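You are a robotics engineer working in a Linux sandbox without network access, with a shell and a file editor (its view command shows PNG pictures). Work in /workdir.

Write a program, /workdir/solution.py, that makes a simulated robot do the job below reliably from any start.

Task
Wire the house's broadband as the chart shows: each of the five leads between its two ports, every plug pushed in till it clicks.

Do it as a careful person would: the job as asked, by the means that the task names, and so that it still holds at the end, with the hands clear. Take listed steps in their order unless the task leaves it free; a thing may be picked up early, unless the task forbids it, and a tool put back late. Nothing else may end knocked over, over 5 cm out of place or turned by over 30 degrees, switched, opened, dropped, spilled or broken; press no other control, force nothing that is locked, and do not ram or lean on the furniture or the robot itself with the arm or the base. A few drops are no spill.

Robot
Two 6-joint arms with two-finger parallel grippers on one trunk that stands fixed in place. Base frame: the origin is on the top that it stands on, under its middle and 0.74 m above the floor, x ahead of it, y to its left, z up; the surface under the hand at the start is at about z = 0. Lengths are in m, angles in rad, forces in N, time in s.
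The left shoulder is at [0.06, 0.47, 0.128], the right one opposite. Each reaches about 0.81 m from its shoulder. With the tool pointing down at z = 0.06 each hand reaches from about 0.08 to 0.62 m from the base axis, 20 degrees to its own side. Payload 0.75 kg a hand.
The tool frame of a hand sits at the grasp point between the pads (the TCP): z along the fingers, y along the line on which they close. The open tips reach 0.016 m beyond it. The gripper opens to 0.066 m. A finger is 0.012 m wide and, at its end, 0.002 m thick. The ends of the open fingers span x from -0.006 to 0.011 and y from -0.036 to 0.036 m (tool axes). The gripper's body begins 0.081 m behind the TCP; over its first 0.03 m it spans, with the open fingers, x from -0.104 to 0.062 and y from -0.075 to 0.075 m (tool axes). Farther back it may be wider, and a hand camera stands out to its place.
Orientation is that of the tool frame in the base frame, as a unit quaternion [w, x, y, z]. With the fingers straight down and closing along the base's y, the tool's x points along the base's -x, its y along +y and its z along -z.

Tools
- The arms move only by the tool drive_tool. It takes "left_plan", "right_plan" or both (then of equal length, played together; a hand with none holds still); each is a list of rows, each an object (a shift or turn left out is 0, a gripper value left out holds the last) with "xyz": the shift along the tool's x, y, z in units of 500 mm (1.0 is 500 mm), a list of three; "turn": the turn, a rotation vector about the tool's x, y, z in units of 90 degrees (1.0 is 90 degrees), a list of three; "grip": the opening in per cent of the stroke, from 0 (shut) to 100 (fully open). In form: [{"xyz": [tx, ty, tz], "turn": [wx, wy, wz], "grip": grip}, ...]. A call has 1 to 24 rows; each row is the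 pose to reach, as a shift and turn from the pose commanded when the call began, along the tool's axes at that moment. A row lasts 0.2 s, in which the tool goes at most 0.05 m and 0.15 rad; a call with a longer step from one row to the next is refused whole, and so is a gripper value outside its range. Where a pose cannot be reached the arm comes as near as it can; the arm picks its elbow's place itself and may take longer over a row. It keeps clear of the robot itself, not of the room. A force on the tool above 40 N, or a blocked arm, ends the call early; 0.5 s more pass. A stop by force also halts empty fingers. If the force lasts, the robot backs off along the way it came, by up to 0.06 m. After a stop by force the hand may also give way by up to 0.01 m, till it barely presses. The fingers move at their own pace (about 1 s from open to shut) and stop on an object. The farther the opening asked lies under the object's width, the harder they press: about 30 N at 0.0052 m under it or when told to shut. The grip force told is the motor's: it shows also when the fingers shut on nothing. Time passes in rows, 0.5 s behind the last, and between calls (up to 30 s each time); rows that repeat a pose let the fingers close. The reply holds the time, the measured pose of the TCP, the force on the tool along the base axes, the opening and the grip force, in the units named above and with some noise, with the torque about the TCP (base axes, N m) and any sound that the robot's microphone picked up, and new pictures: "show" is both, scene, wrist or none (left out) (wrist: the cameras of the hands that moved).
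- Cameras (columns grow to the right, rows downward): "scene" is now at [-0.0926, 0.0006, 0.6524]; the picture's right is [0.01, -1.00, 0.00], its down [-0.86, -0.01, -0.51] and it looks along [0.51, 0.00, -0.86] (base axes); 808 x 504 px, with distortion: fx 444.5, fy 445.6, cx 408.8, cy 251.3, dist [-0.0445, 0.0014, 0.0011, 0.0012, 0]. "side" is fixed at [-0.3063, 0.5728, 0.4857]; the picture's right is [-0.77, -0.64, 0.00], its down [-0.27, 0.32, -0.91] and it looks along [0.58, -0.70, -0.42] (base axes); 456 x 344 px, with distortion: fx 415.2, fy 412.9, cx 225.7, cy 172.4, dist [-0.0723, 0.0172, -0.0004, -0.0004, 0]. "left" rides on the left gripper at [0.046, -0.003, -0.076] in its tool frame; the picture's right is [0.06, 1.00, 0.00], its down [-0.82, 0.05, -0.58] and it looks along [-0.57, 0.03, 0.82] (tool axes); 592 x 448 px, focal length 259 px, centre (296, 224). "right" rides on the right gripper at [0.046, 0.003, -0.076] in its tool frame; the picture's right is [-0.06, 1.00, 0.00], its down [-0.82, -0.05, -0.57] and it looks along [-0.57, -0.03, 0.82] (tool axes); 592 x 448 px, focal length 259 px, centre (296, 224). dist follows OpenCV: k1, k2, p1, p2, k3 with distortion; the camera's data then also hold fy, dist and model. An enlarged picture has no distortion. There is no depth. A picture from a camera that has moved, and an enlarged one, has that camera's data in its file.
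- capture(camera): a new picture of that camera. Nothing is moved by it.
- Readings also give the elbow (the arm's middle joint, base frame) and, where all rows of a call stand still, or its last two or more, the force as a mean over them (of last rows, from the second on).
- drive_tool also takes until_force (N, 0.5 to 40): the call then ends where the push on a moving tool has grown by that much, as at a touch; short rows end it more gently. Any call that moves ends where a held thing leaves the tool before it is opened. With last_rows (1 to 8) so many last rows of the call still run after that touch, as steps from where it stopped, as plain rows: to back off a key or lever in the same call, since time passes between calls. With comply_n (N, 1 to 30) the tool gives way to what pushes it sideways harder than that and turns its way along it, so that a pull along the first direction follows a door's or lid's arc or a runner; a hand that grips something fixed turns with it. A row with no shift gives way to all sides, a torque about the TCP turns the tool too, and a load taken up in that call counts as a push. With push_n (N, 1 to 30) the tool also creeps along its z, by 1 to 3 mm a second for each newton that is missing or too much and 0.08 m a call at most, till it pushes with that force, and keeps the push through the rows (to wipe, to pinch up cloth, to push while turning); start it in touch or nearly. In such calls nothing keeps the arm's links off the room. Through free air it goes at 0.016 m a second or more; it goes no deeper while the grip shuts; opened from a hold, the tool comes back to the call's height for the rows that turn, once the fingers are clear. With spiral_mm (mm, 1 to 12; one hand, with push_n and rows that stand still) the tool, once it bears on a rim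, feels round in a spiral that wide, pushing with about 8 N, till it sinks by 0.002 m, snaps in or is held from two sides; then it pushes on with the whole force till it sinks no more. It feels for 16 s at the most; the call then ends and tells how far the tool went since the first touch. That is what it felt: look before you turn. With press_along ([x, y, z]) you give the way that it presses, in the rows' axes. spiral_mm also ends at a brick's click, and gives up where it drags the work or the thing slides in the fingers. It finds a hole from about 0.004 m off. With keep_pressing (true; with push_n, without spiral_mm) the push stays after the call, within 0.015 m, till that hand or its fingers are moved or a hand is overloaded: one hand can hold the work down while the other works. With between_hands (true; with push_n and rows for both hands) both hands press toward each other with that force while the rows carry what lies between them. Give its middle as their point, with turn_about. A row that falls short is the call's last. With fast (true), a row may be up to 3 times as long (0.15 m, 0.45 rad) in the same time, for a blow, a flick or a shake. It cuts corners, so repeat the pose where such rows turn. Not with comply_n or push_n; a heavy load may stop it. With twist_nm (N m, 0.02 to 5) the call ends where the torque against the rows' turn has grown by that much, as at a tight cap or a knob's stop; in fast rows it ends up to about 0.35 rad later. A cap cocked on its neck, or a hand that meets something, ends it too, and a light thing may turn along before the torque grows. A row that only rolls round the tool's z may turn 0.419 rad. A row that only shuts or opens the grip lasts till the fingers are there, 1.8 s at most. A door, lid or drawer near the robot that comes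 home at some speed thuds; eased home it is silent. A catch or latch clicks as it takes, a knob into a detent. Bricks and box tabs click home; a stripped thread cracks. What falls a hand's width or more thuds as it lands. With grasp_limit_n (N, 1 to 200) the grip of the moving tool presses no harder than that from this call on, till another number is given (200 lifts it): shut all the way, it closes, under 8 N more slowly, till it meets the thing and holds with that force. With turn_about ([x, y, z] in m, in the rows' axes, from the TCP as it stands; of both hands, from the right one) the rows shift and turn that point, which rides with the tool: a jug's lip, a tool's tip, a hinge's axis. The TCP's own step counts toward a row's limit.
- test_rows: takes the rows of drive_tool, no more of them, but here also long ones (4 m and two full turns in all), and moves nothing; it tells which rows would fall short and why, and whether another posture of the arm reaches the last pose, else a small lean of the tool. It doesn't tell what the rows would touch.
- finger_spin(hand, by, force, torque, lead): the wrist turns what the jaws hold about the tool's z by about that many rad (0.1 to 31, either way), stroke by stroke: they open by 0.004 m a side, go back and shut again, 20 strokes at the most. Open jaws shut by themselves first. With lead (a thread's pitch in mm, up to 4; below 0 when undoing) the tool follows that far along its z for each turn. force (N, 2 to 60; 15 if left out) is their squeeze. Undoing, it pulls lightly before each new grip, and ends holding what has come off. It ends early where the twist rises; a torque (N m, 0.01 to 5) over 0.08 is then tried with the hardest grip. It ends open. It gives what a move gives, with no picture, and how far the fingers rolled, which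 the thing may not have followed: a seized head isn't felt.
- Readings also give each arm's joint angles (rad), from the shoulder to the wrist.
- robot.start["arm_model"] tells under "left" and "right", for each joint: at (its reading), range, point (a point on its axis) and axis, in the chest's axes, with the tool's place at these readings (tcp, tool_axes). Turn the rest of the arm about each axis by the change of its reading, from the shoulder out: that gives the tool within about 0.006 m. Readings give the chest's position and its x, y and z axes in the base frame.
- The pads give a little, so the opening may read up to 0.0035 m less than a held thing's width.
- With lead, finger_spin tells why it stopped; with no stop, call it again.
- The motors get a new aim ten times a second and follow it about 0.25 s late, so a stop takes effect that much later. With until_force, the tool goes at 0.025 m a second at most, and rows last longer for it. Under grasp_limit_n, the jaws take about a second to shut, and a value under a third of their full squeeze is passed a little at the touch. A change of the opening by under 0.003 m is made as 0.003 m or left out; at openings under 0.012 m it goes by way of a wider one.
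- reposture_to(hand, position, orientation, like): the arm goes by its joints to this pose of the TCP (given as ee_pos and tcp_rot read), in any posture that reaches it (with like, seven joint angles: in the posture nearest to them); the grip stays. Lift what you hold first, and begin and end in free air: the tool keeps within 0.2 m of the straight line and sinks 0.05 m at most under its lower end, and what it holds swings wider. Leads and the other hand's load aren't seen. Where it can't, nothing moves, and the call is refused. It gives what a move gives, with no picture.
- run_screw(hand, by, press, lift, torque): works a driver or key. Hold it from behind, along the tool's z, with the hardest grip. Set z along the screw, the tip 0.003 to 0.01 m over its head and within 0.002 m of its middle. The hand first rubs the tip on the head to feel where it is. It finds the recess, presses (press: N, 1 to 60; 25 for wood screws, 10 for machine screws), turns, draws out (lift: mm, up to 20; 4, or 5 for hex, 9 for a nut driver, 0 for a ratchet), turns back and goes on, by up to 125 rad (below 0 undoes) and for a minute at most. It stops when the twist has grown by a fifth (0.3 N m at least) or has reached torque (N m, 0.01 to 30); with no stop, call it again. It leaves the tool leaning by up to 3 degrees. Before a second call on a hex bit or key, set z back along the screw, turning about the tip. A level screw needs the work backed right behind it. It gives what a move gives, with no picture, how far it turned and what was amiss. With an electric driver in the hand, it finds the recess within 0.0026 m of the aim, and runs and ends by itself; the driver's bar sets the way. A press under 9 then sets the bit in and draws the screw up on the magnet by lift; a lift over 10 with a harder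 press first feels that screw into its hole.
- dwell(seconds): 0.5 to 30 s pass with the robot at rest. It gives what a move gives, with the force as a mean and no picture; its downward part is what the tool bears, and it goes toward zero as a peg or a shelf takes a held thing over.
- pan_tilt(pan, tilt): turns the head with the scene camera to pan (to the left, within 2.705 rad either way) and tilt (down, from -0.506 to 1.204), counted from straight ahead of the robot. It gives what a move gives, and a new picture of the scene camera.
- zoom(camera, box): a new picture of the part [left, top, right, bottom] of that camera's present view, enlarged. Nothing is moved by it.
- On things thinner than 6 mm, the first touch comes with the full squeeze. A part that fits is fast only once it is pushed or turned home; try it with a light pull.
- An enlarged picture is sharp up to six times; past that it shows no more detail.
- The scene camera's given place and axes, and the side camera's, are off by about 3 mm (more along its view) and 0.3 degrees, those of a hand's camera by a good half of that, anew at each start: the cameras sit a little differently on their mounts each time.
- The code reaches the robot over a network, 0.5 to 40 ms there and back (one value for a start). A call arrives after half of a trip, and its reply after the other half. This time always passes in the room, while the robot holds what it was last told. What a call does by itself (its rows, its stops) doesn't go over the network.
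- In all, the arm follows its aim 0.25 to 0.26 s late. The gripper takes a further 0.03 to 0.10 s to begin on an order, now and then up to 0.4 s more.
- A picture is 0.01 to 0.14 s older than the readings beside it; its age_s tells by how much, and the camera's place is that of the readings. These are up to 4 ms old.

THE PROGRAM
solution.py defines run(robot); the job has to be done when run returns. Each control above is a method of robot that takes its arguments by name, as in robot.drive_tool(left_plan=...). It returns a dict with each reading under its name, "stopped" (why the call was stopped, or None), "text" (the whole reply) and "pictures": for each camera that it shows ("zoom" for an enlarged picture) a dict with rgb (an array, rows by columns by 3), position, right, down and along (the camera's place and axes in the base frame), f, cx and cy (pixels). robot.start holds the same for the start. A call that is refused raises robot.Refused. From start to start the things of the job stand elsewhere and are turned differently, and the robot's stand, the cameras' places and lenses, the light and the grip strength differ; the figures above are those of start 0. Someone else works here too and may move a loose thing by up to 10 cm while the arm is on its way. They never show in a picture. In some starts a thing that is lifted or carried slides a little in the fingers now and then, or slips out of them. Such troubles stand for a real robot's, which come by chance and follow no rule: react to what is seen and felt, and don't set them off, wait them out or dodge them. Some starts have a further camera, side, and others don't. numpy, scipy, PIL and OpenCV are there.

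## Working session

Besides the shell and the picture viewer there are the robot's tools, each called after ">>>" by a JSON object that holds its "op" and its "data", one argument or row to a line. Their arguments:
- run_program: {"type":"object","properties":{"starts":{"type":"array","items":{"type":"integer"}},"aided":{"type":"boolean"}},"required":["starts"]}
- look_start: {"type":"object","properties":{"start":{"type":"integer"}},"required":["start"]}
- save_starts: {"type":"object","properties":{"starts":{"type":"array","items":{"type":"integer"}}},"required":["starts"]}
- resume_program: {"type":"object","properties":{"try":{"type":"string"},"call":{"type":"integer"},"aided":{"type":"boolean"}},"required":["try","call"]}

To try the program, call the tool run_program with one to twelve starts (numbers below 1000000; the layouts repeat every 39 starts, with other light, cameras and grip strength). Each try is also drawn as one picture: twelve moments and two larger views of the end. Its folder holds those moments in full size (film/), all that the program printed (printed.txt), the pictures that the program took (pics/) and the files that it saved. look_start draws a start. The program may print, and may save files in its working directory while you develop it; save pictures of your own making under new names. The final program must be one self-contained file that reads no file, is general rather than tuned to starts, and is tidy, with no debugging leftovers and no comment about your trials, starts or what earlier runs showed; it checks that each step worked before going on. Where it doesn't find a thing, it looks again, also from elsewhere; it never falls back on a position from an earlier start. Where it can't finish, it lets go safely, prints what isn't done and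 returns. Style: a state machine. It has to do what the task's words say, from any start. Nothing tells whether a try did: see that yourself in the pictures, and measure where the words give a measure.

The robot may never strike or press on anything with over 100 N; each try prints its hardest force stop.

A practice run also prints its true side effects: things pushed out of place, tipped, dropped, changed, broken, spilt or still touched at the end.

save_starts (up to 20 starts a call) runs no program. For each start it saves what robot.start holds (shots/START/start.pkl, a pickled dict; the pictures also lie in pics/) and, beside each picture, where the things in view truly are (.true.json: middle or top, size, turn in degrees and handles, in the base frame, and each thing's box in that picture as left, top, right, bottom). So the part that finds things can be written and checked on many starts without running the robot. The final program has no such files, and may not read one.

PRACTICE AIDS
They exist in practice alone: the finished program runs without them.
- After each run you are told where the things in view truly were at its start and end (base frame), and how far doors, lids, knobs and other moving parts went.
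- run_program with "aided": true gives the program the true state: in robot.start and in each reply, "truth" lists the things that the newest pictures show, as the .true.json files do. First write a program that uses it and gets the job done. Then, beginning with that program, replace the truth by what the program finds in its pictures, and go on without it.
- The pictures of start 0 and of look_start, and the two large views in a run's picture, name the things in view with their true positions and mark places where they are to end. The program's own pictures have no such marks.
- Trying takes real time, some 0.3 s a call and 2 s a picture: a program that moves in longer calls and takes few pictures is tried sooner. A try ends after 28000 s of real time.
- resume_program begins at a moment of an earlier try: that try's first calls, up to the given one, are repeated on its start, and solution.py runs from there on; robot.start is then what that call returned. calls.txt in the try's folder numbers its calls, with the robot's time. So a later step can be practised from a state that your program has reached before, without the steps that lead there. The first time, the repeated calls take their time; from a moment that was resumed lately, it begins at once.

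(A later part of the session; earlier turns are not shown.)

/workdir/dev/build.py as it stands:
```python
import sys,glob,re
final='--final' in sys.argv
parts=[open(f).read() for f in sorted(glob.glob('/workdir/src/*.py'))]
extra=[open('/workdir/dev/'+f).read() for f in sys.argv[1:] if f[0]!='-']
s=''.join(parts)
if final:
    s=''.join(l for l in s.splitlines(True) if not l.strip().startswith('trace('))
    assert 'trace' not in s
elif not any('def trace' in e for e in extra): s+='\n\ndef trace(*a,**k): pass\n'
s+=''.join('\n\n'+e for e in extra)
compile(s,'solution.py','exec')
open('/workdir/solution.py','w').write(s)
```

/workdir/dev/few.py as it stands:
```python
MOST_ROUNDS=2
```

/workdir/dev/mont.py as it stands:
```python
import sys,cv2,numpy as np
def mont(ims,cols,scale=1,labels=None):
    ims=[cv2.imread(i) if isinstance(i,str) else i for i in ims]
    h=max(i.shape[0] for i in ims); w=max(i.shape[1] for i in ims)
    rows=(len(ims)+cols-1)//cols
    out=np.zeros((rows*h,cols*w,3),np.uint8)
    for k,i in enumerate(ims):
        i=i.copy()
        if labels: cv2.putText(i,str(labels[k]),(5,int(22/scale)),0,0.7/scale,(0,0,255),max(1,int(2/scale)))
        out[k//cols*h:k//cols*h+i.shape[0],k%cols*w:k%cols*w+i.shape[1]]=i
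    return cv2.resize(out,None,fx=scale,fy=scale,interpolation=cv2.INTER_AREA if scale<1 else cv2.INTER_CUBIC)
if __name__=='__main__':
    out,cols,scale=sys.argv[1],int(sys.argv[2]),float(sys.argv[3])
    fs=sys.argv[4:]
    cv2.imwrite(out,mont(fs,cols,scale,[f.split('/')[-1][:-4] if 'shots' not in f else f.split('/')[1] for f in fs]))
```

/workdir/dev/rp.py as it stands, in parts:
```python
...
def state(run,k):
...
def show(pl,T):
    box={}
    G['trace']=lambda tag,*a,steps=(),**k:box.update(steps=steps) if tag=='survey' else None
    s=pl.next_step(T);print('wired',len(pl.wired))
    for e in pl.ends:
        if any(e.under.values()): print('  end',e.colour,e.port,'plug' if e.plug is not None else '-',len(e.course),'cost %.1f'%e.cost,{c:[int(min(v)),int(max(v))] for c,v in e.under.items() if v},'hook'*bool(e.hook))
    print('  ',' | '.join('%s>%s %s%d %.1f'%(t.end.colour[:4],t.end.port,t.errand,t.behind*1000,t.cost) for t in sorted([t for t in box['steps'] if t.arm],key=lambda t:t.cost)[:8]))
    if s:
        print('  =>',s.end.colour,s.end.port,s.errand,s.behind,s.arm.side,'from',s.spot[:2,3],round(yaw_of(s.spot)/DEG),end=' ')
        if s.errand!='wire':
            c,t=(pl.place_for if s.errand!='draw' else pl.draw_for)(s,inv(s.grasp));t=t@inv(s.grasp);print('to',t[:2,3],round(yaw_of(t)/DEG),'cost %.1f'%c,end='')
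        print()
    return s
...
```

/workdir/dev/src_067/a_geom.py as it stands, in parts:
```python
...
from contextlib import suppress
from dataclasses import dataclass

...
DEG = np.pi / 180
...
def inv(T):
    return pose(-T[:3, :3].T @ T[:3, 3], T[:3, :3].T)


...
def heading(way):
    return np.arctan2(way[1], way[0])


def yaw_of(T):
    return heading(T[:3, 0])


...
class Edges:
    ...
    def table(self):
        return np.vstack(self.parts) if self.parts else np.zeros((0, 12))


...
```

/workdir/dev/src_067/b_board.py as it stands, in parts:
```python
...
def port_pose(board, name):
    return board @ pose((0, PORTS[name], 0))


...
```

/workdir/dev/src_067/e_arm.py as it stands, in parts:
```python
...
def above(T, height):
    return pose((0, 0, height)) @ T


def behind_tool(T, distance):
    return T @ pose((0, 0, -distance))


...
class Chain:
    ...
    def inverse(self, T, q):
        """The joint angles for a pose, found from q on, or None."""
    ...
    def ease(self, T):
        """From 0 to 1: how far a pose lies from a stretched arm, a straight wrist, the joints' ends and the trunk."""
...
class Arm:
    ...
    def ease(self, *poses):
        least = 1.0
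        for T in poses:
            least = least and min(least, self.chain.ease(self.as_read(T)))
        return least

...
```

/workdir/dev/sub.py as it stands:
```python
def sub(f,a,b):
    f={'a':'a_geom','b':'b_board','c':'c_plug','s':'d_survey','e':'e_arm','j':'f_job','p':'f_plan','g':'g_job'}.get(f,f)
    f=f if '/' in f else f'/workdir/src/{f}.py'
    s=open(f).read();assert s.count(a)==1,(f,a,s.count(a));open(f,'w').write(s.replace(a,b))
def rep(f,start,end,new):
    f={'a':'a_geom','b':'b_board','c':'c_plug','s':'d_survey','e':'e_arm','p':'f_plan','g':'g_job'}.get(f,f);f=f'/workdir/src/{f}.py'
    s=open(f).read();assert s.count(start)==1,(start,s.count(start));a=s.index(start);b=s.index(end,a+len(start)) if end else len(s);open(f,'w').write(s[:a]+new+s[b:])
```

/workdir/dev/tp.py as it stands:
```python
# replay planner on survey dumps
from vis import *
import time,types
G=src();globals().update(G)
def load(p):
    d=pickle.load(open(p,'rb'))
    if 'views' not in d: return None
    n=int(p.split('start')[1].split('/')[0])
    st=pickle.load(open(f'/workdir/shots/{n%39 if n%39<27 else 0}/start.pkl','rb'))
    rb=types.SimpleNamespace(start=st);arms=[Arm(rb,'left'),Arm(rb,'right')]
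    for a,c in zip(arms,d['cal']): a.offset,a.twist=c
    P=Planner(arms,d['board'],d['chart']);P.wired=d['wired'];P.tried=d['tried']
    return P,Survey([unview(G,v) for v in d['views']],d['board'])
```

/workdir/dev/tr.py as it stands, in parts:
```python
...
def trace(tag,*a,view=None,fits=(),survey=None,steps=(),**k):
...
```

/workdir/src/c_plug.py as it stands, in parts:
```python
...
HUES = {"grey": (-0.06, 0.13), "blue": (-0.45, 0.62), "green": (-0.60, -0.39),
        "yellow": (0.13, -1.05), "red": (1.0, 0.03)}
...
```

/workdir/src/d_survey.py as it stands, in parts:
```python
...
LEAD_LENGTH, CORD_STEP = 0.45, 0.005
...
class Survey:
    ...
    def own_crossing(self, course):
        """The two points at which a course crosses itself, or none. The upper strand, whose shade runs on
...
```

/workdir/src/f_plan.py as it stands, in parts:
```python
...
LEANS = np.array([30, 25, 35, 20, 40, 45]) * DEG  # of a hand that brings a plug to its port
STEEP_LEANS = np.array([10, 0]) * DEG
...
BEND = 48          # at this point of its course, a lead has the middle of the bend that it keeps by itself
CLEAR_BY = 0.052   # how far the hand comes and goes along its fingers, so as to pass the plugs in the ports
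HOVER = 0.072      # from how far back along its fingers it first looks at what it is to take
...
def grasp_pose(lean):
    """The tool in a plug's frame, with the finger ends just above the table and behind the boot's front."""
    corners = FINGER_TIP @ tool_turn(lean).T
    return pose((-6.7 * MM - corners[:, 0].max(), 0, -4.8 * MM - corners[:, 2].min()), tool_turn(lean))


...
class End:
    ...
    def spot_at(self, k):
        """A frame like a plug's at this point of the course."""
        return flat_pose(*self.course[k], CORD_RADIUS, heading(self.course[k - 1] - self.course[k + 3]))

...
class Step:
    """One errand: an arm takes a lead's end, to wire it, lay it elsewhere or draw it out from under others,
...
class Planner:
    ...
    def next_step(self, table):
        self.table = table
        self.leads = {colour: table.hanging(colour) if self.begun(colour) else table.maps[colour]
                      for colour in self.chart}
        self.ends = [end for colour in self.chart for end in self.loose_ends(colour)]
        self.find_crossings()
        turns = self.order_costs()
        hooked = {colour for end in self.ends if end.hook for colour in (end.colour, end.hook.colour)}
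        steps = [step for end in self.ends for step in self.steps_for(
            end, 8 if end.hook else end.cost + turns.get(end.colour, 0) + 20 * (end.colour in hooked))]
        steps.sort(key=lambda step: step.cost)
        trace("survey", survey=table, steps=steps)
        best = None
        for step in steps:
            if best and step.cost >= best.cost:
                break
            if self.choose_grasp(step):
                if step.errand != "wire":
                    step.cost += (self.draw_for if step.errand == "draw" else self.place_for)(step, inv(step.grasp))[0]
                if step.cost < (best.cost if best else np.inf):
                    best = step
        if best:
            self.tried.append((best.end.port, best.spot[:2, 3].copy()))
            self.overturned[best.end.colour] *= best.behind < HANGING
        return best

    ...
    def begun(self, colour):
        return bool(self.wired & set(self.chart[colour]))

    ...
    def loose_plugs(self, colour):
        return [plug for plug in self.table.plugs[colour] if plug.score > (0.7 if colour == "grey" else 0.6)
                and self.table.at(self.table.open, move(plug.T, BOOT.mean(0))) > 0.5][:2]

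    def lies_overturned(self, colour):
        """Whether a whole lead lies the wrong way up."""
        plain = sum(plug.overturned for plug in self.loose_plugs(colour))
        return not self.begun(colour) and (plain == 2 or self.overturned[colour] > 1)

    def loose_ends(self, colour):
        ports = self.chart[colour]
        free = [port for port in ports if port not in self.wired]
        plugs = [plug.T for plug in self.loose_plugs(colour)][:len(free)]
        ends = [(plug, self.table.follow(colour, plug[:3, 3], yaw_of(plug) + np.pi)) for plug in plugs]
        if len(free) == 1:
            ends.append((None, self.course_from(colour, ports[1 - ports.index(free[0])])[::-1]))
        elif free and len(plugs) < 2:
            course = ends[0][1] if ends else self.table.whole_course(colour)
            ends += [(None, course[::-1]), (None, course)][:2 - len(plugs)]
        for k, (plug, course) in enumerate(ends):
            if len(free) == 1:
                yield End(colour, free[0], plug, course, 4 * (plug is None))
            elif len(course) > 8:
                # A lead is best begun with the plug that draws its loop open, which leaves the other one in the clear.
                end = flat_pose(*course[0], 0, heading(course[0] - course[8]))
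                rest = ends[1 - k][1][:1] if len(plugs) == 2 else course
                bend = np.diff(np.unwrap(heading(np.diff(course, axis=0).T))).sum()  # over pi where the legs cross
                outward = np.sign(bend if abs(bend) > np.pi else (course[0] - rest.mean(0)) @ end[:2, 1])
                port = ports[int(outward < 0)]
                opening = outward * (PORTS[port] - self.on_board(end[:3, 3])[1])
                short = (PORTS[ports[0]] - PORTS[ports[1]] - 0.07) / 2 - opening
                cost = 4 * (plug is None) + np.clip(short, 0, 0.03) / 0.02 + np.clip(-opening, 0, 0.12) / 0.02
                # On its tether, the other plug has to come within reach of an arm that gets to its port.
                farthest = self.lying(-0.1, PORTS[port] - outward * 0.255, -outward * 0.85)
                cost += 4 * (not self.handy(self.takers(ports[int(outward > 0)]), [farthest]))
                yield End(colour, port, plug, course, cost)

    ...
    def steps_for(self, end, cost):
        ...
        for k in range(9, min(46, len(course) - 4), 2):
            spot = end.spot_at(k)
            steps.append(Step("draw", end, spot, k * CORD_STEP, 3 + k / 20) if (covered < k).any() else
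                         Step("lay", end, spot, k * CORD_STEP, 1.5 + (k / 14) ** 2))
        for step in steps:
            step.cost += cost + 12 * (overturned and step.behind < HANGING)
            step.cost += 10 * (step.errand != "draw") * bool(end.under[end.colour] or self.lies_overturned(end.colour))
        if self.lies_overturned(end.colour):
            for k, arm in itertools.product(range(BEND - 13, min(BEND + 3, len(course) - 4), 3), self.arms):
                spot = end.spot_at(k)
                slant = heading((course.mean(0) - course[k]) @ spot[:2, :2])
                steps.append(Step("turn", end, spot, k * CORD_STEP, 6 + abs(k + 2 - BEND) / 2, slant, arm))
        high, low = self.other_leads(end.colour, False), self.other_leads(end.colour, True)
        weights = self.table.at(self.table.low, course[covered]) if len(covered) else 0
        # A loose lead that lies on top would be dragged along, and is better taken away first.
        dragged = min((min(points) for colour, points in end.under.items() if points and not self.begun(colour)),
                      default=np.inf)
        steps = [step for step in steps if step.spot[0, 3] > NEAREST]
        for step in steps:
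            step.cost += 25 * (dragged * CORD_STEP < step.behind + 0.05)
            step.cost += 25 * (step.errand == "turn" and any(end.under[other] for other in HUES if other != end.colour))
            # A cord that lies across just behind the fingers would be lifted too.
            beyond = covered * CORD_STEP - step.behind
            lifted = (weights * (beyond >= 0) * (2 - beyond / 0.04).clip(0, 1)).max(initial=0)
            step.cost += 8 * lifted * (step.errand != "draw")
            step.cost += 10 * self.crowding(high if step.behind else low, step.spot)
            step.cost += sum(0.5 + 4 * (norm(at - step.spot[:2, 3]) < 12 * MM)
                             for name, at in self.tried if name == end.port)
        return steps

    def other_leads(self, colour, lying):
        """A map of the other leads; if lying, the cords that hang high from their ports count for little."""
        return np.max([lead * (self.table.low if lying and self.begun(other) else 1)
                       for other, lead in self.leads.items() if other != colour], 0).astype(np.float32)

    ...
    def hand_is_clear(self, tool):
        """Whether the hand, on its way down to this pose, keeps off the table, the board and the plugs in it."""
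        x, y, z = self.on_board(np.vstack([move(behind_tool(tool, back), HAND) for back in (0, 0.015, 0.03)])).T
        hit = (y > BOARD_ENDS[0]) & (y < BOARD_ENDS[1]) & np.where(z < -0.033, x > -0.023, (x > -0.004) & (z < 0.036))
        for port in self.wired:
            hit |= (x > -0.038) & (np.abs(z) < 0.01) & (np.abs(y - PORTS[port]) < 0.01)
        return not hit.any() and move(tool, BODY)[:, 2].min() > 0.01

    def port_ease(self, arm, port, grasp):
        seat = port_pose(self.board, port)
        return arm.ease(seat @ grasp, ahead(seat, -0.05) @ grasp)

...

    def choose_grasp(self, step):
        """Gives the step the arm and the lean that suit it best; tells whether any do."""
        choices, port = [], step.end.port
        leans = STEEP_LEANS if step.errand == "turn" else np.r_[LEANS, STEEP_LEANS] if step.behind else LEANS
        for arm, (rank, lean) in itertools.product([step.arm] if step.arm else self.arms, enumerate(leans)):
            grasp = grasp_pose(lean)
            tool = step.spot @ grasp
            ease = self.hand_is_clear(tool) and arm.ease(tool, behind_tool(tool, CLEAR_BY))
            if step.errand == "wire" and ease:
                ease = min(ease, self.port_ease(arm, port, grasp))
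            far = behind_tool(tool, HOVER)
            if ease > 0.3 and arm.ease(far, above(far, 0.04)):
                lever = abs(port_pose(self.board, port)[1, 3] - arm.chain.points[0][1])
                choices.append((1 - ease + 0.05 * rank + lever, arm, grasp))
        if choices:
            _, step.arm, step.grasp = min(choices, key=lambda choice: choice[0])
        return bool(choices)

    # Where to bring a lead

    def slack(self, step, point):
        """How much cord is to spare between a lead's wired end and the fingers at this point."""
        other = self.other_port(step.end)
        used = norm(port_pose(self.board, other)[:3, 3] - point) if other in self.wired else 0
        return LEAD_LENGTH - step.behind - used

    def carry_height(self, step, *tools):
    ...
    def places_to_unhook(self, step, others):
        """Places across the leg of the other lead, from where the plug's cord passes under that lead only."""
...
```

```bash
cd /workdir/dev && python3 top.py 067_start27 0,9,14,15 && time python3 rp.py 067_start27 0,9,14
```

```text
61 surveys
0 wired 0
  end green LAN 1 plug 91 cost 5.1 {'red': [64, 65]} 
  end green ROOM 2 plug 91 cost 0.0 {'red': [32, 33]} hook
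  end red LAN 2 plug 91 cost 1.5 {'green': [23, 23]} 
  end red ROOM 4 plug 91 cost 0.0 {'green': [75, 75]} 
   blue>ROOM 1 turn235 6.5 | blue>ROOM 1 turn220 7.0 | blue>ROOM 1 turn220 7.0 | blue>ROOM 1 turn235 7.6 | blue>ROOM 1 turn250 8.0 | blue>ROOM 1 turn250 8.0 | blue>ROOM 1 turn250 8.0 | blue>ROOM 1 turn250 8.0
  => blue ROOM 1 turn 0.23500000000000001 right from [ 0.141 -0.13 ] -84 to [ 0.113 -0.059] 67 cost 1.1
9 wired 6
  end blue ROOM 1 plug 91 cost 3.7 {'red': [12, 13]} hook
   blue>ROOM 1 turn235 6.5 | blue>ROOM 1 turn220 7.0 | blue>ROOM 1 turn250 8.0 | blue>ROOM 1 turn235 8.9 | blue>ROOM 1 turn220 9.4 | blue>ROOM 1 turn190 10.0 | blue>ROOM 1 turn190 10.0 | blue>ROOM 1 turn250 10.4
  => blue ROOM 1 turn 0.23500000000000001 left from [ 0.147 -0.1  ] -126 to [0.072 0.174] 41 cost 2.4
14 wired 6
  end blue LAN 3 plug 91 cost 0.0 {'blue': [23, 23]} 
  end yellow ROOM 3 plug 91 cost 5.8 {'blue': [74, 77]} 
  end yellow LAN 4 plug 91 cost 0.0 {'blue': [21, 23]} 
   blue>ROOM 1 lay195 17.4 | blue>ROOM 1 lay45 inf | blue>ROOM 1 lay55 inf | blue>ROOM 1 lay65 inf | blue>ROOM 1 lay75 inf | blue>ROOM 1 lay85 inf | blue>ROOM 1 lay95 inf | blue>ROOM 1 lay105 inf
  => blue ROOM 1 lay 0.195 left from [ 0.145 -0.024] -79 to [ 0.158 -0.007] -95 cost 0.2
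real	0m14.226s
user	0m14.653s
sys	0m0.344s
```

View /workdir/dev/v/m.png

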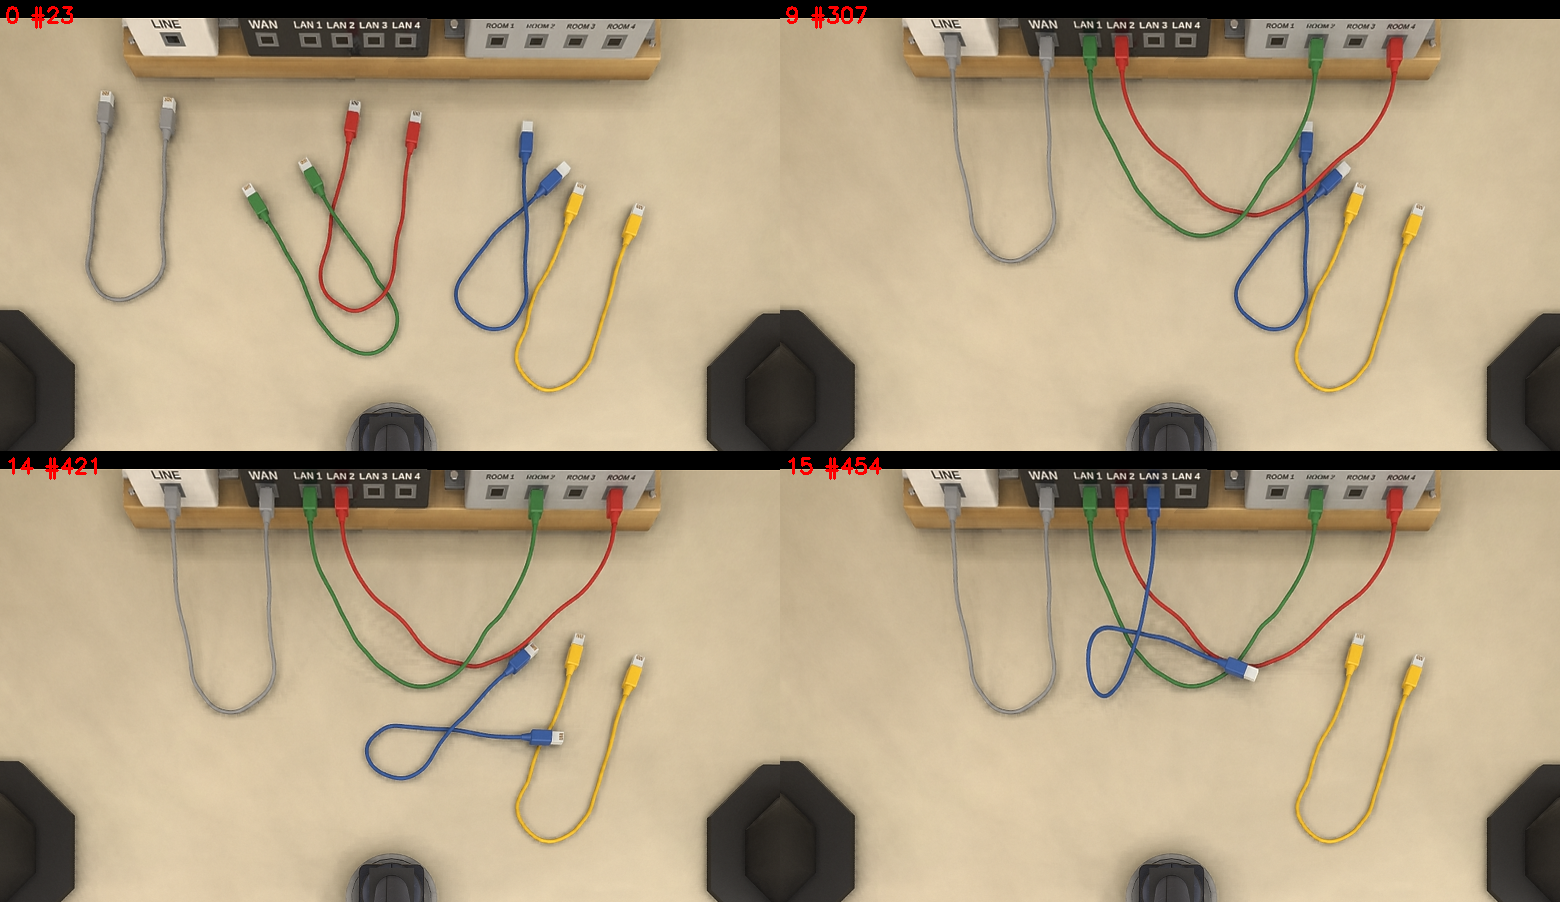

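```bash
cd /workdir/dev && cat tp.py | head -30; cat > x3.py <<'E'
from rp import *
np.set_printoptions(precision=3,suppress=True)
pl,T=state('067_start27',14)
s=pl.next_step(T)
for e in pl.ends:
    if e.colour!='blue': continue
    print(e.port,e.course[0],e.course[-1],T.own_crossing(e.course),e.cost)
    if e.hook:
        h=e.hook;print('leg',h.leg[:2,3],yaw_of(h.leg)/DEG,h.side,h.pivot)
        st=Step('lay',e,e.plug,0);print(pl.choose_grasp(st),st.arm and st.arm.side)
        pls=sorted(pl.places_to_unhook(st,pl.other_leads('blue',False)),key=lambda x:x[0])
        for c,r in pls[:10]: print(round(c,2),r[0][:2,3],yaw_of(r[0])/DEG)
        print(e.plug[:2,3],yaw_of(e.plug)/DEG)
        for arm in pl.arms:
            for lean in np.r_[LEANS,STEEP_LEANS]:
                t=e.plug@grasp_pose(lean);print(arm.side,round(lean/DEG),round(arm.ease(t),2),round(arm.ease(behind_tool(t,HOVER)),2),pl.hand_is_clear(t),arm.chain.inverse(t,arm.chain.at))
E
python3 x3.py
```

```text
# replay planner on survey dumps
from vis import *
import time,types
G=src();globals().update(G)
def load(p):
    d=pickle.load(open(p,'rb'))
    if 'views' not in d: return None
    n=int(p.split('start')[1].split('/')[0])
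    st=pickle.load(open(f'/workdir/shots/{n%39 if n%39<27 else 0}/start.pkl','rb'))
    rb=types.SimpleNamespace(start=st);arms=[Arm(rb,'left'),Arm(rb,'right')]
    for a,c in zip(arms,d['cal']): a.offset,a.twist=c
    P=Planner(arms,d['board'],d['chart']);P.wired=d['wired'];P.tried=d['tried']
    return P,Survey([unview(G,v) for v in d['views']],d['board'])
ROOM 1 [ 0.285 -0.157] [ 0.19  -0.146] [25, 74] 3.66827815656289
leg [ 0.19  -0.146] -95.57913296391948 -1.0 [0.158 0.021]
True right
0.16 [ 0.14  -0.201] -95.10634824813003
0.17 [ 0.148 -0.202] -94.08276469151245
0.19 [ 0.156 -0.203] -93.06298935552466
0.5 [ 0.139 -0.211] -95.12658262558666
0.5 [ 0.147 -0.212] -94.14670850352735
0.52 [ 0.155 -0.213] -93.17017607605354
0.59 [ 0.141 -0.192] -95.08421993505159
0.83 [ 0.138 -0.221] -95.14515622066367
0.84 [ 0.146 -0.222] -94.20541531650426
0.85 [ 0.154 -0.223] -93.26862271145228
[ 0.285 -0.157] -48.000000000000036
left 30 1.0 1.0 True [ 1.305  0.892  0.942 -0.302  0.856  0.613]
left 25 0.66 1.0 True [ 1.292  0.96   0.782 -0.22   1.015  0.533]
left 35 1.0 1.0 True [ 1.318  0.844  1.068 -0.413  0.719  0.721]
left 20 0.12 0.41 True [ 1.279  1.067  0.551 -0.156  1.211  0.472]
left 40 1.0 1.0 True [ 1.331  0.81   1.172 -0.567  0.601  0.874]
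left 45 1.0 1.0 True [ 1.343  0.788  1.26  -0.781  0.507  1.086]
left 10 0.0 0.0 True None
left 0 0.0 0.0 True None
right 30 1.0 1.0 True [ 1.217  0.454  1.758 -0.488  1.233  2.29 ]
right 25 1.0 1.0 True [ 1.182  0.418  1.786 -0.425  1.171  2.233]
right 35 1.0 1.0 True [ 1.249  0.492  1.728 -0.544  1.297  2.338]
right 20 1.0 1.0 True [ 1.144  0.387  1.813 -0.357  1.112  2.168]
right 40 1.0 1.0 True [ 1.279  0.533  1.698 -0.596  1.362  2.38 ]
right 45 1.0 1.0 True [ 1.305  0.577  1.668 -0.644  1.427  2.415]
right 10 1.0 1.0 True [ 1.06   0.336  1.864 -0.195  1.007  2.007]
right 0 1.0 1.0 True [0.968 0.305 1.907 0.001 0.93  1.805]
LAN 3 [ 0.189 -0.186] [ 0.258 -0.127] [74, 23] 0.0
```

```bash
cd /workdir/dev && cat > x4.py <<'E'
from sub import *
sub('a','from dataclasses import dataclass','from dataclasses import dataclass, replace')
sub('p','''            if self.choose_grasp(step):
                if step.errand != "wire":
                    step.cost += (self.draw_for if step.errand == "draw" else self.place_for)(step, inv(step.grasp))[0]
                if step.cost < (best.cost if best else np.inf):
                    best = step
''','''            for way in self.ways_to_grasp(step):
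                if way.errand != "wire":
                    way.cost += (self.draw_for if way.errand == "draw" else self.place_for)(way, inv(way.grasp))[0]
                trace("way", way=way)
                if way.cost < (best.cost if best else np.inf):
                    best = way
''')
rep('p','    def choose_grasp(self, step):','    # Where to bring a lead','''    def ways_to_grasp(self, step):
        """The step as each arm would do it, with the lean that suits it best. The less handy arm costs more."""
        choices, ways, port = [], [], step.end.port
        leans = STEEP_LEANS if step.errand == "turn" else np.r_[LEANS, STEEP_LEANS] if step.behind else LEANS
        for arm, (rank, lean) in itertools.product(self.arms, enumerate(leans)):
            grasp = grasp_pose(lean)
            tool = step.spot @ grasp
            ease = self.hand_is_clear(tool) and arm.ease(tool, behind_tool(tool, CLEAR_BY))
            if step.errand == "wire" and ease:
                ease = min(ease, self.port_ease(arm, port, grasp))
            far = behind_tool(tool, HOVER)
            if ease > 0.3 and arm.ease(far, above(far, 0.04)):
                lever = abs(port_pose(self.board, port)[1, 3] - arm.chain.points[0][1])
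                choices.append((1 - ease + 0.05 * rank + lever, arm, grasp))
        for _, arm, grasp in sorted(choices, key=lambda choice: choice[0]):
            if all(way.arm is not arm for way in ways):
                ways.append(replace(step, cost=step.cost + 3 * len(ways), arm=arm, grasp=grasp))
        return ways

''')
sub('p','''        plain = sum(plug.overturned for plug in self.loose_plugs(colour))
        return not self.begun(colour) and (plain == 2 or self.overturned[colour] > 1)
''','''        signs = [plug.overturned for plug in self.loose_plugs(colour)] + [True] * (self.overturned[colour] > 1)
        return not self.begun(colour) and len(signs) > 1 and all(signs)
''')
sub('p','''                bend = np.diff(np.unwrap(heading(np.diff(course, axis=0).T))).sum()  # over pi where the legs cross
                outward = np.sign(bend if abs(bend) > np.pi else (course[0] - rest.mean(0)) @ end[:2, 1])
''','''                bend = np.diff(np.unwrap(heading(np.diff(course, axis=0).T))).sum()
                crossed = abs(bend) > np.pi or self.table.own_crossing(course)
                outward = np.sign(bend if crossed else (course[0] - rest.mean(0)) @ end[:2, 1])
''')
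sub('p','''            for k, arm in itertools.product(range(BEND - 13, min(BEND + 3, len(course) - 4), 3), self.arms):
                spot = end.spot_at(k)
                slant = heading((course.mean(0) - course[k]) @ spot[:2, :2])
                steps.append(Step("turn", end, spot, k * CORD_STEP, 6 + abs(k + 2 - BEND) / 2, slant, arm))
''','''            pinned = any(points for either in self.ends for colour, points in either.under.items()
                         if colour != end.colour == either.colour)
            for k in range(BEND - 13, min(BEND + 3, len(course) - 4), 3):
                spot = end.spot_at(k)
                slant = heading((course.mean(0) - course[k]) @ spot[:2, :2])
                steps.append(Step("turn", end, spot, k * CORD_STEP, 6 + abs(k + 2 - BEND) / 2 + 25 * pinned, slant))
''')
sub('p','''            step.cost += 25 * (step.errand == "turn" and any(end.under[other] for other in HUES if other != end.colour))
''','')
sub('/workdir/dev/rp.py','''box.update(steps=steps) if tag=='survey' else None''','''box.setdefault('steps',[]).append(k['way']) if tag=='way' else None''')
sub('/workdir/dev/tr.py','''    s=''
''','''    s=''
    if tag=='way': return
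''')
E
python3 x4.py && time python3 rp.py 067_start27 0,9,14 && python3 build.py tr.py few.py
```

```text
0 wired 0
  end green LAN 1 plug 91 cost 5.1 {'red': [64, 65]} 
  end green ROOM 2 plug 91 cost 0.0 {'red': [32, 33]} hook
  end red LAN 2 plug 91 cost 1.5 {'green': [23, 23]} 
  end red ROOM 4 plug 91 cost 0.0 {'green': [75, 75]} 
   blue>ROOM 1 turn235 7.6 | blue>ROOM 1 turn220 8.1 | blue>ROOM 1 turn235 11.0 | blue>ROOM 1 turn220 11.2 | blue>ROOM 1 turn235 13.7
  => blue ROOM 1 turn 0.23500000000000001 right from [ 0.141 -0.13 ] -84 to [ 0.113 -0.059] 67 cost 1.1
9 wired 6
  end blue ROOM 1 plug 91 cost 3.7 {'red': [12, 13]} hook
   blue>ROOM 1 draw85 12.8 | blue>ROOM 1 draw95 12.8 | blue>ROOM 1 draw105 12.9 | blue>ROOM 1 draw115 13.0 | blue>ROOM 1 draw125 13.1 | blue>ROOM 1 draw135 13.2 | blue>ROOM 1 draw145 13.5 | blue>ROOM 1 draw155 14.3
  => blue ROOM 1 draw 0.085 right from [ 0.279 -0.156] 4 to [ 0.199 -0.162] 4 cost 0.9
14 wired 6
  end blue LAN 3 plug 91 cost 0.0 {'blue': [23, 23]} 
  end yellow ROOM 3 plug 91 cost 5.8 {'blue': [74, 77]} 
  end yellow LAN 4 plug 91 cost 0.0 {'blue': [21, 23]} 
   blue>ROOM 1 lay45 13.1 | blue>ROOM 1 lay55 13.3 | blue>ROOM 1 lay65 13.5 | blue>ROOM 1 lay75 13.8 | blue>ROOM 1 lay85 14.1 | blue>ROOM 1 lay95 14.5 | blue>ROOM 1 lay105 14.9 | blue>ROOM 1 lay30 15.1
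  => blue ROOM 1 lay 0.045 left from [ 0.255 -0.123] -46 to [ 0.144 -0.157] -95 cost 0.2
real	0m13.932s
user	0m14.241s
sys	0m0.411s
```

>>> {"op": "run_program", "data": {
  "starts": [66,105]
}}

```text
start 66: the program ran to its end; ended at 115 s after 63 calls; force stops 0; side effects: none; picture: runs/068_start66/film.png
truly, at the start (base frame, m): grey lead middle [0.263, 0.307, 0.003]; grey plug middle [0.39, 0.331, 0.006], turned -95.0 degrees; grey plug middle [0.384, 0.259, 0.006], turned -95.0 degrees; blue lead middle [0.228, -0.13, 0.004]; blue plug middle [0.358, -0.155, 0.006], turned 87.0 degrees; blue plug middle [0.314, -0.184, 0.008], turned 43.0 degrees; green lead middle [0.195, 0.059, 0.003]; green plug middle [0.286, 0.155, 0.006], turned -58.0 degrees; green plug middle [0.316, 0.091, 0.007], turned -60.0 degrees; yellow lead middle [0.159, -0.203, 0.003]; yellow plug middle [0.288, -0.21, 0.006], turned -109.0 degrees; yellow plug middle [0.264, -0.278, 0.006], turned -109.0 degrees; red lead middle [0.253, 0.033, 0.004]; red plug middle [0.381, 0.046, 0.006], turned -100.0 degrees; red plug middle [0.369, -0.024, 0.006], turned -100.0 degrees; wiring chart middle [0.644, -0.01, 0.173], turned -90.0 degrees
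truly, at the end (base frame, m): grey lead middle [0.263, 0.307, 0.003]; grey plug middle [0.39, 0.331, 0.006], turned -95.0 degrees; grey plug middle [0.384, 0.259, 0.006], turned -95.0 degrees; blue lead middle [0.183, -0.099, 0.003]; blue plug middle [0.325, -0.104, 0.006], turned -106.0 degrees; blue plug middle [0.274, -0.177, 0.006], turned -106.0 degrees; green lead middle [0.2, 0.047, 0.003]; green plug middle [0.287, 0.155, 0.006], turned -62.0 degrees; green plug middle [0.345, 0.009, 0.006], turned -93.0 degrees; yellow lead middle [0.159, -0.203, 0.003]; yellow plug middle [0.288, -0.21, 0.006], turned -109.0 degrees; yellow plug middle [0.264, -0.278, 0.006], turned -109.0 degrees; red lead middle [0.251, 0.02, 0.004]; red plug middle [0.381, 0.046, 0.006], turned -96.0 degrees; red plug middle [0.37, -0.025, 0.006], turned -95.0 degrees
survey: too many tries
Not done: the grey lead is not in WAN.
Not done: the grey lead is not in LINE.
Not done: the blue lead is not in ROOM 1.
Not done: the blue lead is not in LAN 3.
Not done: the green lead is not in LAN 1.
Not done: the green lead is not in ROOM 2.
Not done: the yellow lead is not in ROOM 3.
Not done: the yellow lead is not in LAN 4.
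Not done: the red lead is not in LAN 2.
Not done: the red lead is not in ROOM 4.

start 105: the program ran to its end; ended at 97 s after 55 calls; force stops 0; side effects: none; picture: runs/068_start105/film.png
truly, at the start (base frame, m): grey lead middle [0.263, 0.307, 0.003]; grey plug middle [0.39, 0.331, 0.006], turned -95.0 degrees; grey plug middle [0.383, 0.259, 0.006], turned -95.0 degrees; blue lead middle [0.228, -0.13, 0.004]; blue plug middle [0.359, -0.155, 0.006], turned 87.0 degrees; blue plug middle [0.314, -0.184, 0.008], turned 43.0 degrees; green lead middle [0.195, 0.059, 0.003]; green plug middle [0.286, 0.155, 0.006], turned -58.0 degrees; green plug middle [0.316, 0.091, 0.007], turned -60.0 degrees; yellow lead middle [0.159, -0.203, 0.003]; yellow plug middle [0.288, -0.21, 0.006], turned -109.0 degrees; yellow plug middle [0.264, -0.278, 0.006], turned -109.0 degrees; red lead middle [0.253, 0.033, 0.004]; red plug middle [0.381, 0.047, 0.006], turned -100.0 degrees; red plug middle [0.369, -0.024, 0.006], turned -100.0 degrees; wiring chart middle [0.644, -0.009, 0.173], turned -90.0 degrees
truly, at the end (base frame, m): grey lead middle [0.263, 0.307, 0.003]; grey plug middle [0.39, 0.331, 0.006], turned -95.0 degrees; grey plug middle [0.383, 0.259, 0.006], turned -95.0 degrees; blue lead middle [0.201, -0.103, 0.003]; blue plug middle [0.337, -0.104, 0.006], turned -103.0 degrees; blue plug middle [0.306, -0.153, 0.006], turned -95.0 degrees; green lead middle [0.195, 0.059, 0.003]; green plug middle [0.286, 0.155, 0.006], turned -58.0 degrees; green plug middle [0.316, 0.091, 0.007], turned -60.0 degrees; yellow lead middle [0.159, -0.203, 0.003]; yellow plug middle [0.288, -0.21, 0.006], turned -109.0 degrees; yellow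 plug middle [0.264, -0.278, 0.006], turned -109.0 degrees; red lead middle [0.253, 0.033, 0.004]; red plug middle [0.381, 0.047, 0.006], turned -100.0 degrees; red plug middle [0.369, -0.024, 0.006], turned -100.0 degrees
hover: the hand cannot get at the blue lead
survey: too many tries
Not done: the grey lead is not in LINE.
Not done: the grey lead is not in WAN.
Not done: the blue lead is not in LAN 3.
Not done: the blue lead is not in ROOM 1.
Not done: the green lead is not in LAN 1.
Not done: the green lead is not in ROOM 2.
Not done: the yellow lead is not in ROOM 3.
Not done: the yellow lead is not in LAN 4.
Not done: the red lead is not in ROOM 4.
Not done: the red lead is not in LAN 2.
```

```bash
cd /workdir/dev && python3 top.py 068_start66 0,1,2 && cp v/m.png v/m1.png && python3 top.py 068_start105 0,1,2 && python3 -c "
import cv2,numpy as np
a=cv2.imread('v/m1.png');b=cv2.imread('v/m.png');h=a.shape[0]//2;w=a.shape[1]//2
a[h:,w:]=b[h:,:w];cv2.imwrite('v/m.png',a)"; grep -v ' go ' ../runs/068_start105/log.txt | cut -c1-220 | tail -40; cat hz.py
```

```text
3 surveys
3 surveys
0.0 state clear_view 
8.0 state find_board 
   8.0 board [0.43 0.05 0.05] 0.00299 
8.0 state read_chart 
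   8.0 chart [0.79 0.79 0.8  0.9  0.86 0.9  0.81 0.85 0.88 0.85] [0.79 0.7  0.12 0.27 0.16 0.23 0.24 0.13 0.24 0.28] 
8.0 state calibrate 
   8.0 fingers left 1 [-0.4 -1.0 3.7 -0.0 -0.0 0.1] s001
   15.5 calibrated left [-5.9 -3.0 2.4 0.1 -0.6 2.6] s002
   19.9 fingers right 1 [1.3 3.2 -0.7 -0.0 -0.0 0.0] s003
   23.9 calibrated right [-4.1 -4.6 -0.7 0.6 1.9 1.4] s004
27.6 state survey 
   27.6 survey blue>ROOM 1 turn235 6.5 | blue>ROOM 1 turn220 7.0 | blue>ROOM 1 turn250 8.0 | gree>ROOM 2 lay0 9.5 | gree>ROOM 2 lay75 10.7 | blue>ROOM 1 turn205 11.2 | gree>ROOM 2 lay85 12.0 | gree>ROOM 2 lay65 13.9 | gr
27.6 step blue ROOM 1 right turnhook 0.235 
27.6 state hover 
   38.1 cord 0.764 [-4.8 0.9 18.1 0.0 0.0 -10.0] s006
38.1 trouble hover the hand cannot get at the blue lead 
38.1 state recover 
41.2 state let_go 
41.9 state withdraw 
49.0 state survey 
   49.0 survey blue>ROOM 1 turn220 7.5 | blue>ROOM 1 turn250 8.5 | gree>ROOM 2 lay0 9.5 | gree>ROOM 2 lay75 10.7 | blue>ROOM 1 turn235 11.0 | blue>ROOM 1 turn205 11.7 | gree>ROOM 2 lay85 12.0 | gree>ROOM 2 lay65 13.7 | g
49.0 step blue ROOM 1 right turnhook 0.22 
49.0 state hover 
   58.3 cord 0.752 [-3.2 -0.4 6.6 0.0 -0.0 -10.0] s008
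58.3 state descend 
   62.9 cord 0.716 [2.0 -0.0 -3.2 0.0 0.0 -0.0] s009
   64.5 down [0.7 -0.3 -0.4 0.0 0.0 0.0] [0.3 0.  2.1] 
   66.0 down [1.1 -1.0 0.3 0.0 0.0 0.0] [-0.8  0.7  1.8] 
   67.4 down [0.5 -0.4 0.5 0.0 0.0 0.0] [0.2 0.1 1.7] 
67.4 state grasp 
   68.5 width 0.0034 
   68.5 pinch blue {'grey': 0.0, 'blue': 1.2, 'green': 0.0, 'yellow': 0.0, 'red': 0.0} s010
68.5 state lift 
71.7 state lay_down 
   71.7 lay [ 0.12 -0.07  0.02] 0.254 
88.2 state let_go 
89.2 state withdraw 
97.3 state survey 
97.3 trouble survey too many tries 
# hand/any pictures by number: hz.py RUN_startS n0-n1,...
import sys,glob,json,cv2
from mont import mont
run=sys.argv[1];ims=[];labs=[]
R=[tuple(map(int,(r+'-'+r).split('-')[:2])) for r in sys.argv[2].split(',')]
for f in sorted(glob.glob(f'/workdir/runs/{run}/pics/*.json'),key=lambda f:int(f.split('/')[-1].split('_')[0])):
    n=int(f.split('/')[-1].split('_')[0])
    if any(a<=n<=b and (a==b or json.load(open(f))['position'][2]<.55) for a,b in R): ims.append(cv2.resize(cv2.imread(f[:-4]+'png'),(592,448)));labs.append(n)
cols=2 if len(ims)<=4 else 3 if len(ims)<=6 else 4 if len(ims)<=16 else 5
cv2.imwrite('/workdir/dev/v/m.png',mont(ims,cols,min(1,1560/cols/592),labs))
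```

View /workdir/dev/v/m.png

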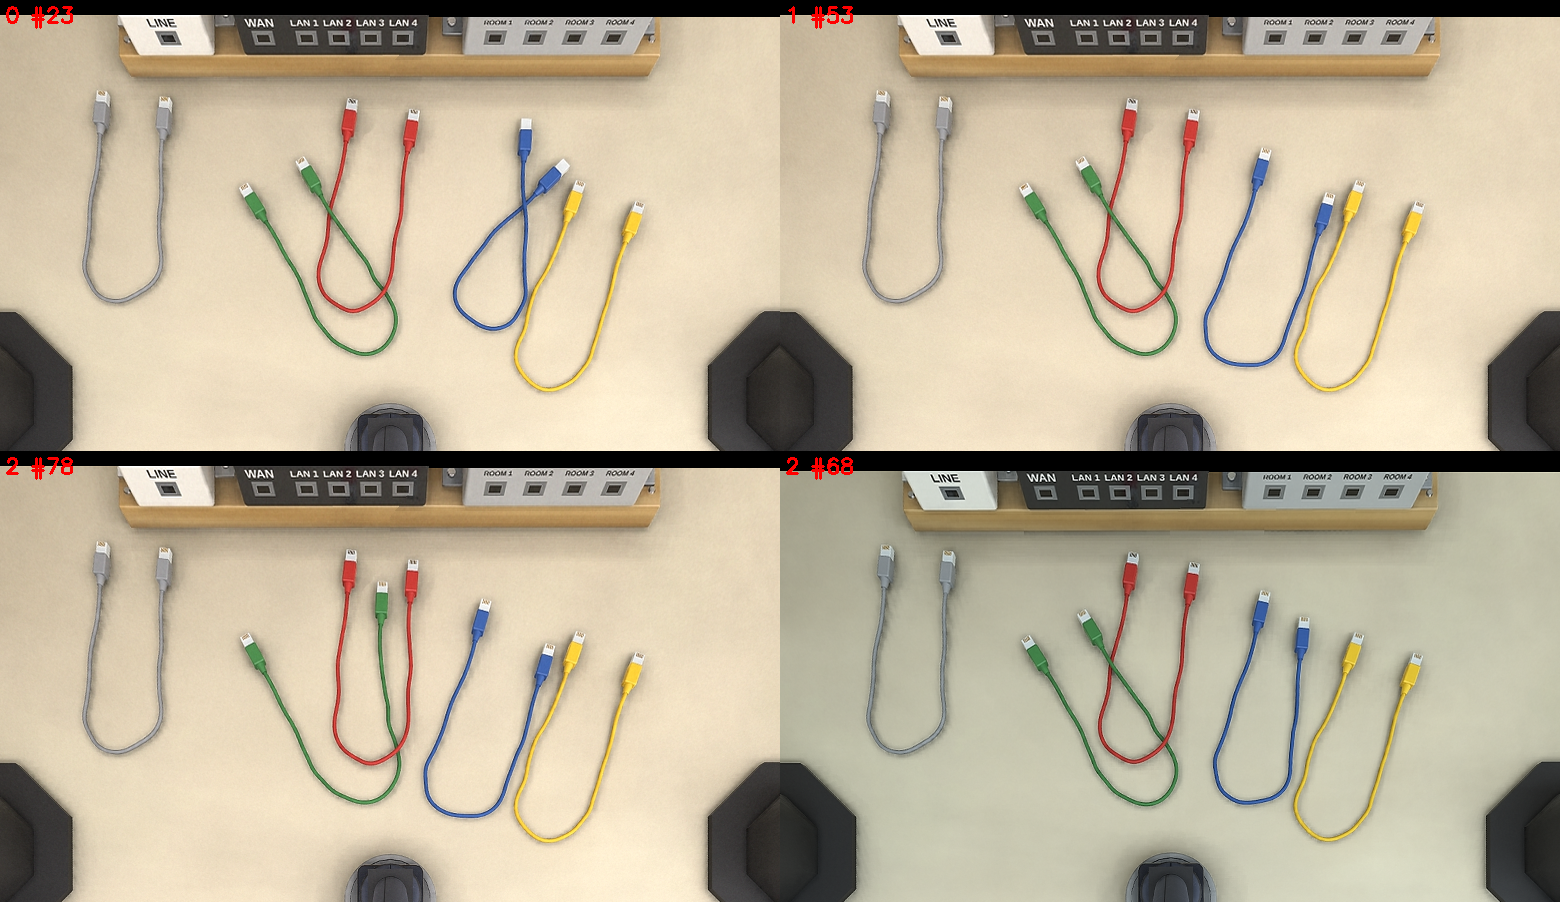

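```bash
cd /workdir/dev && python3 build.py tr.py
```

```text
(no output)
```

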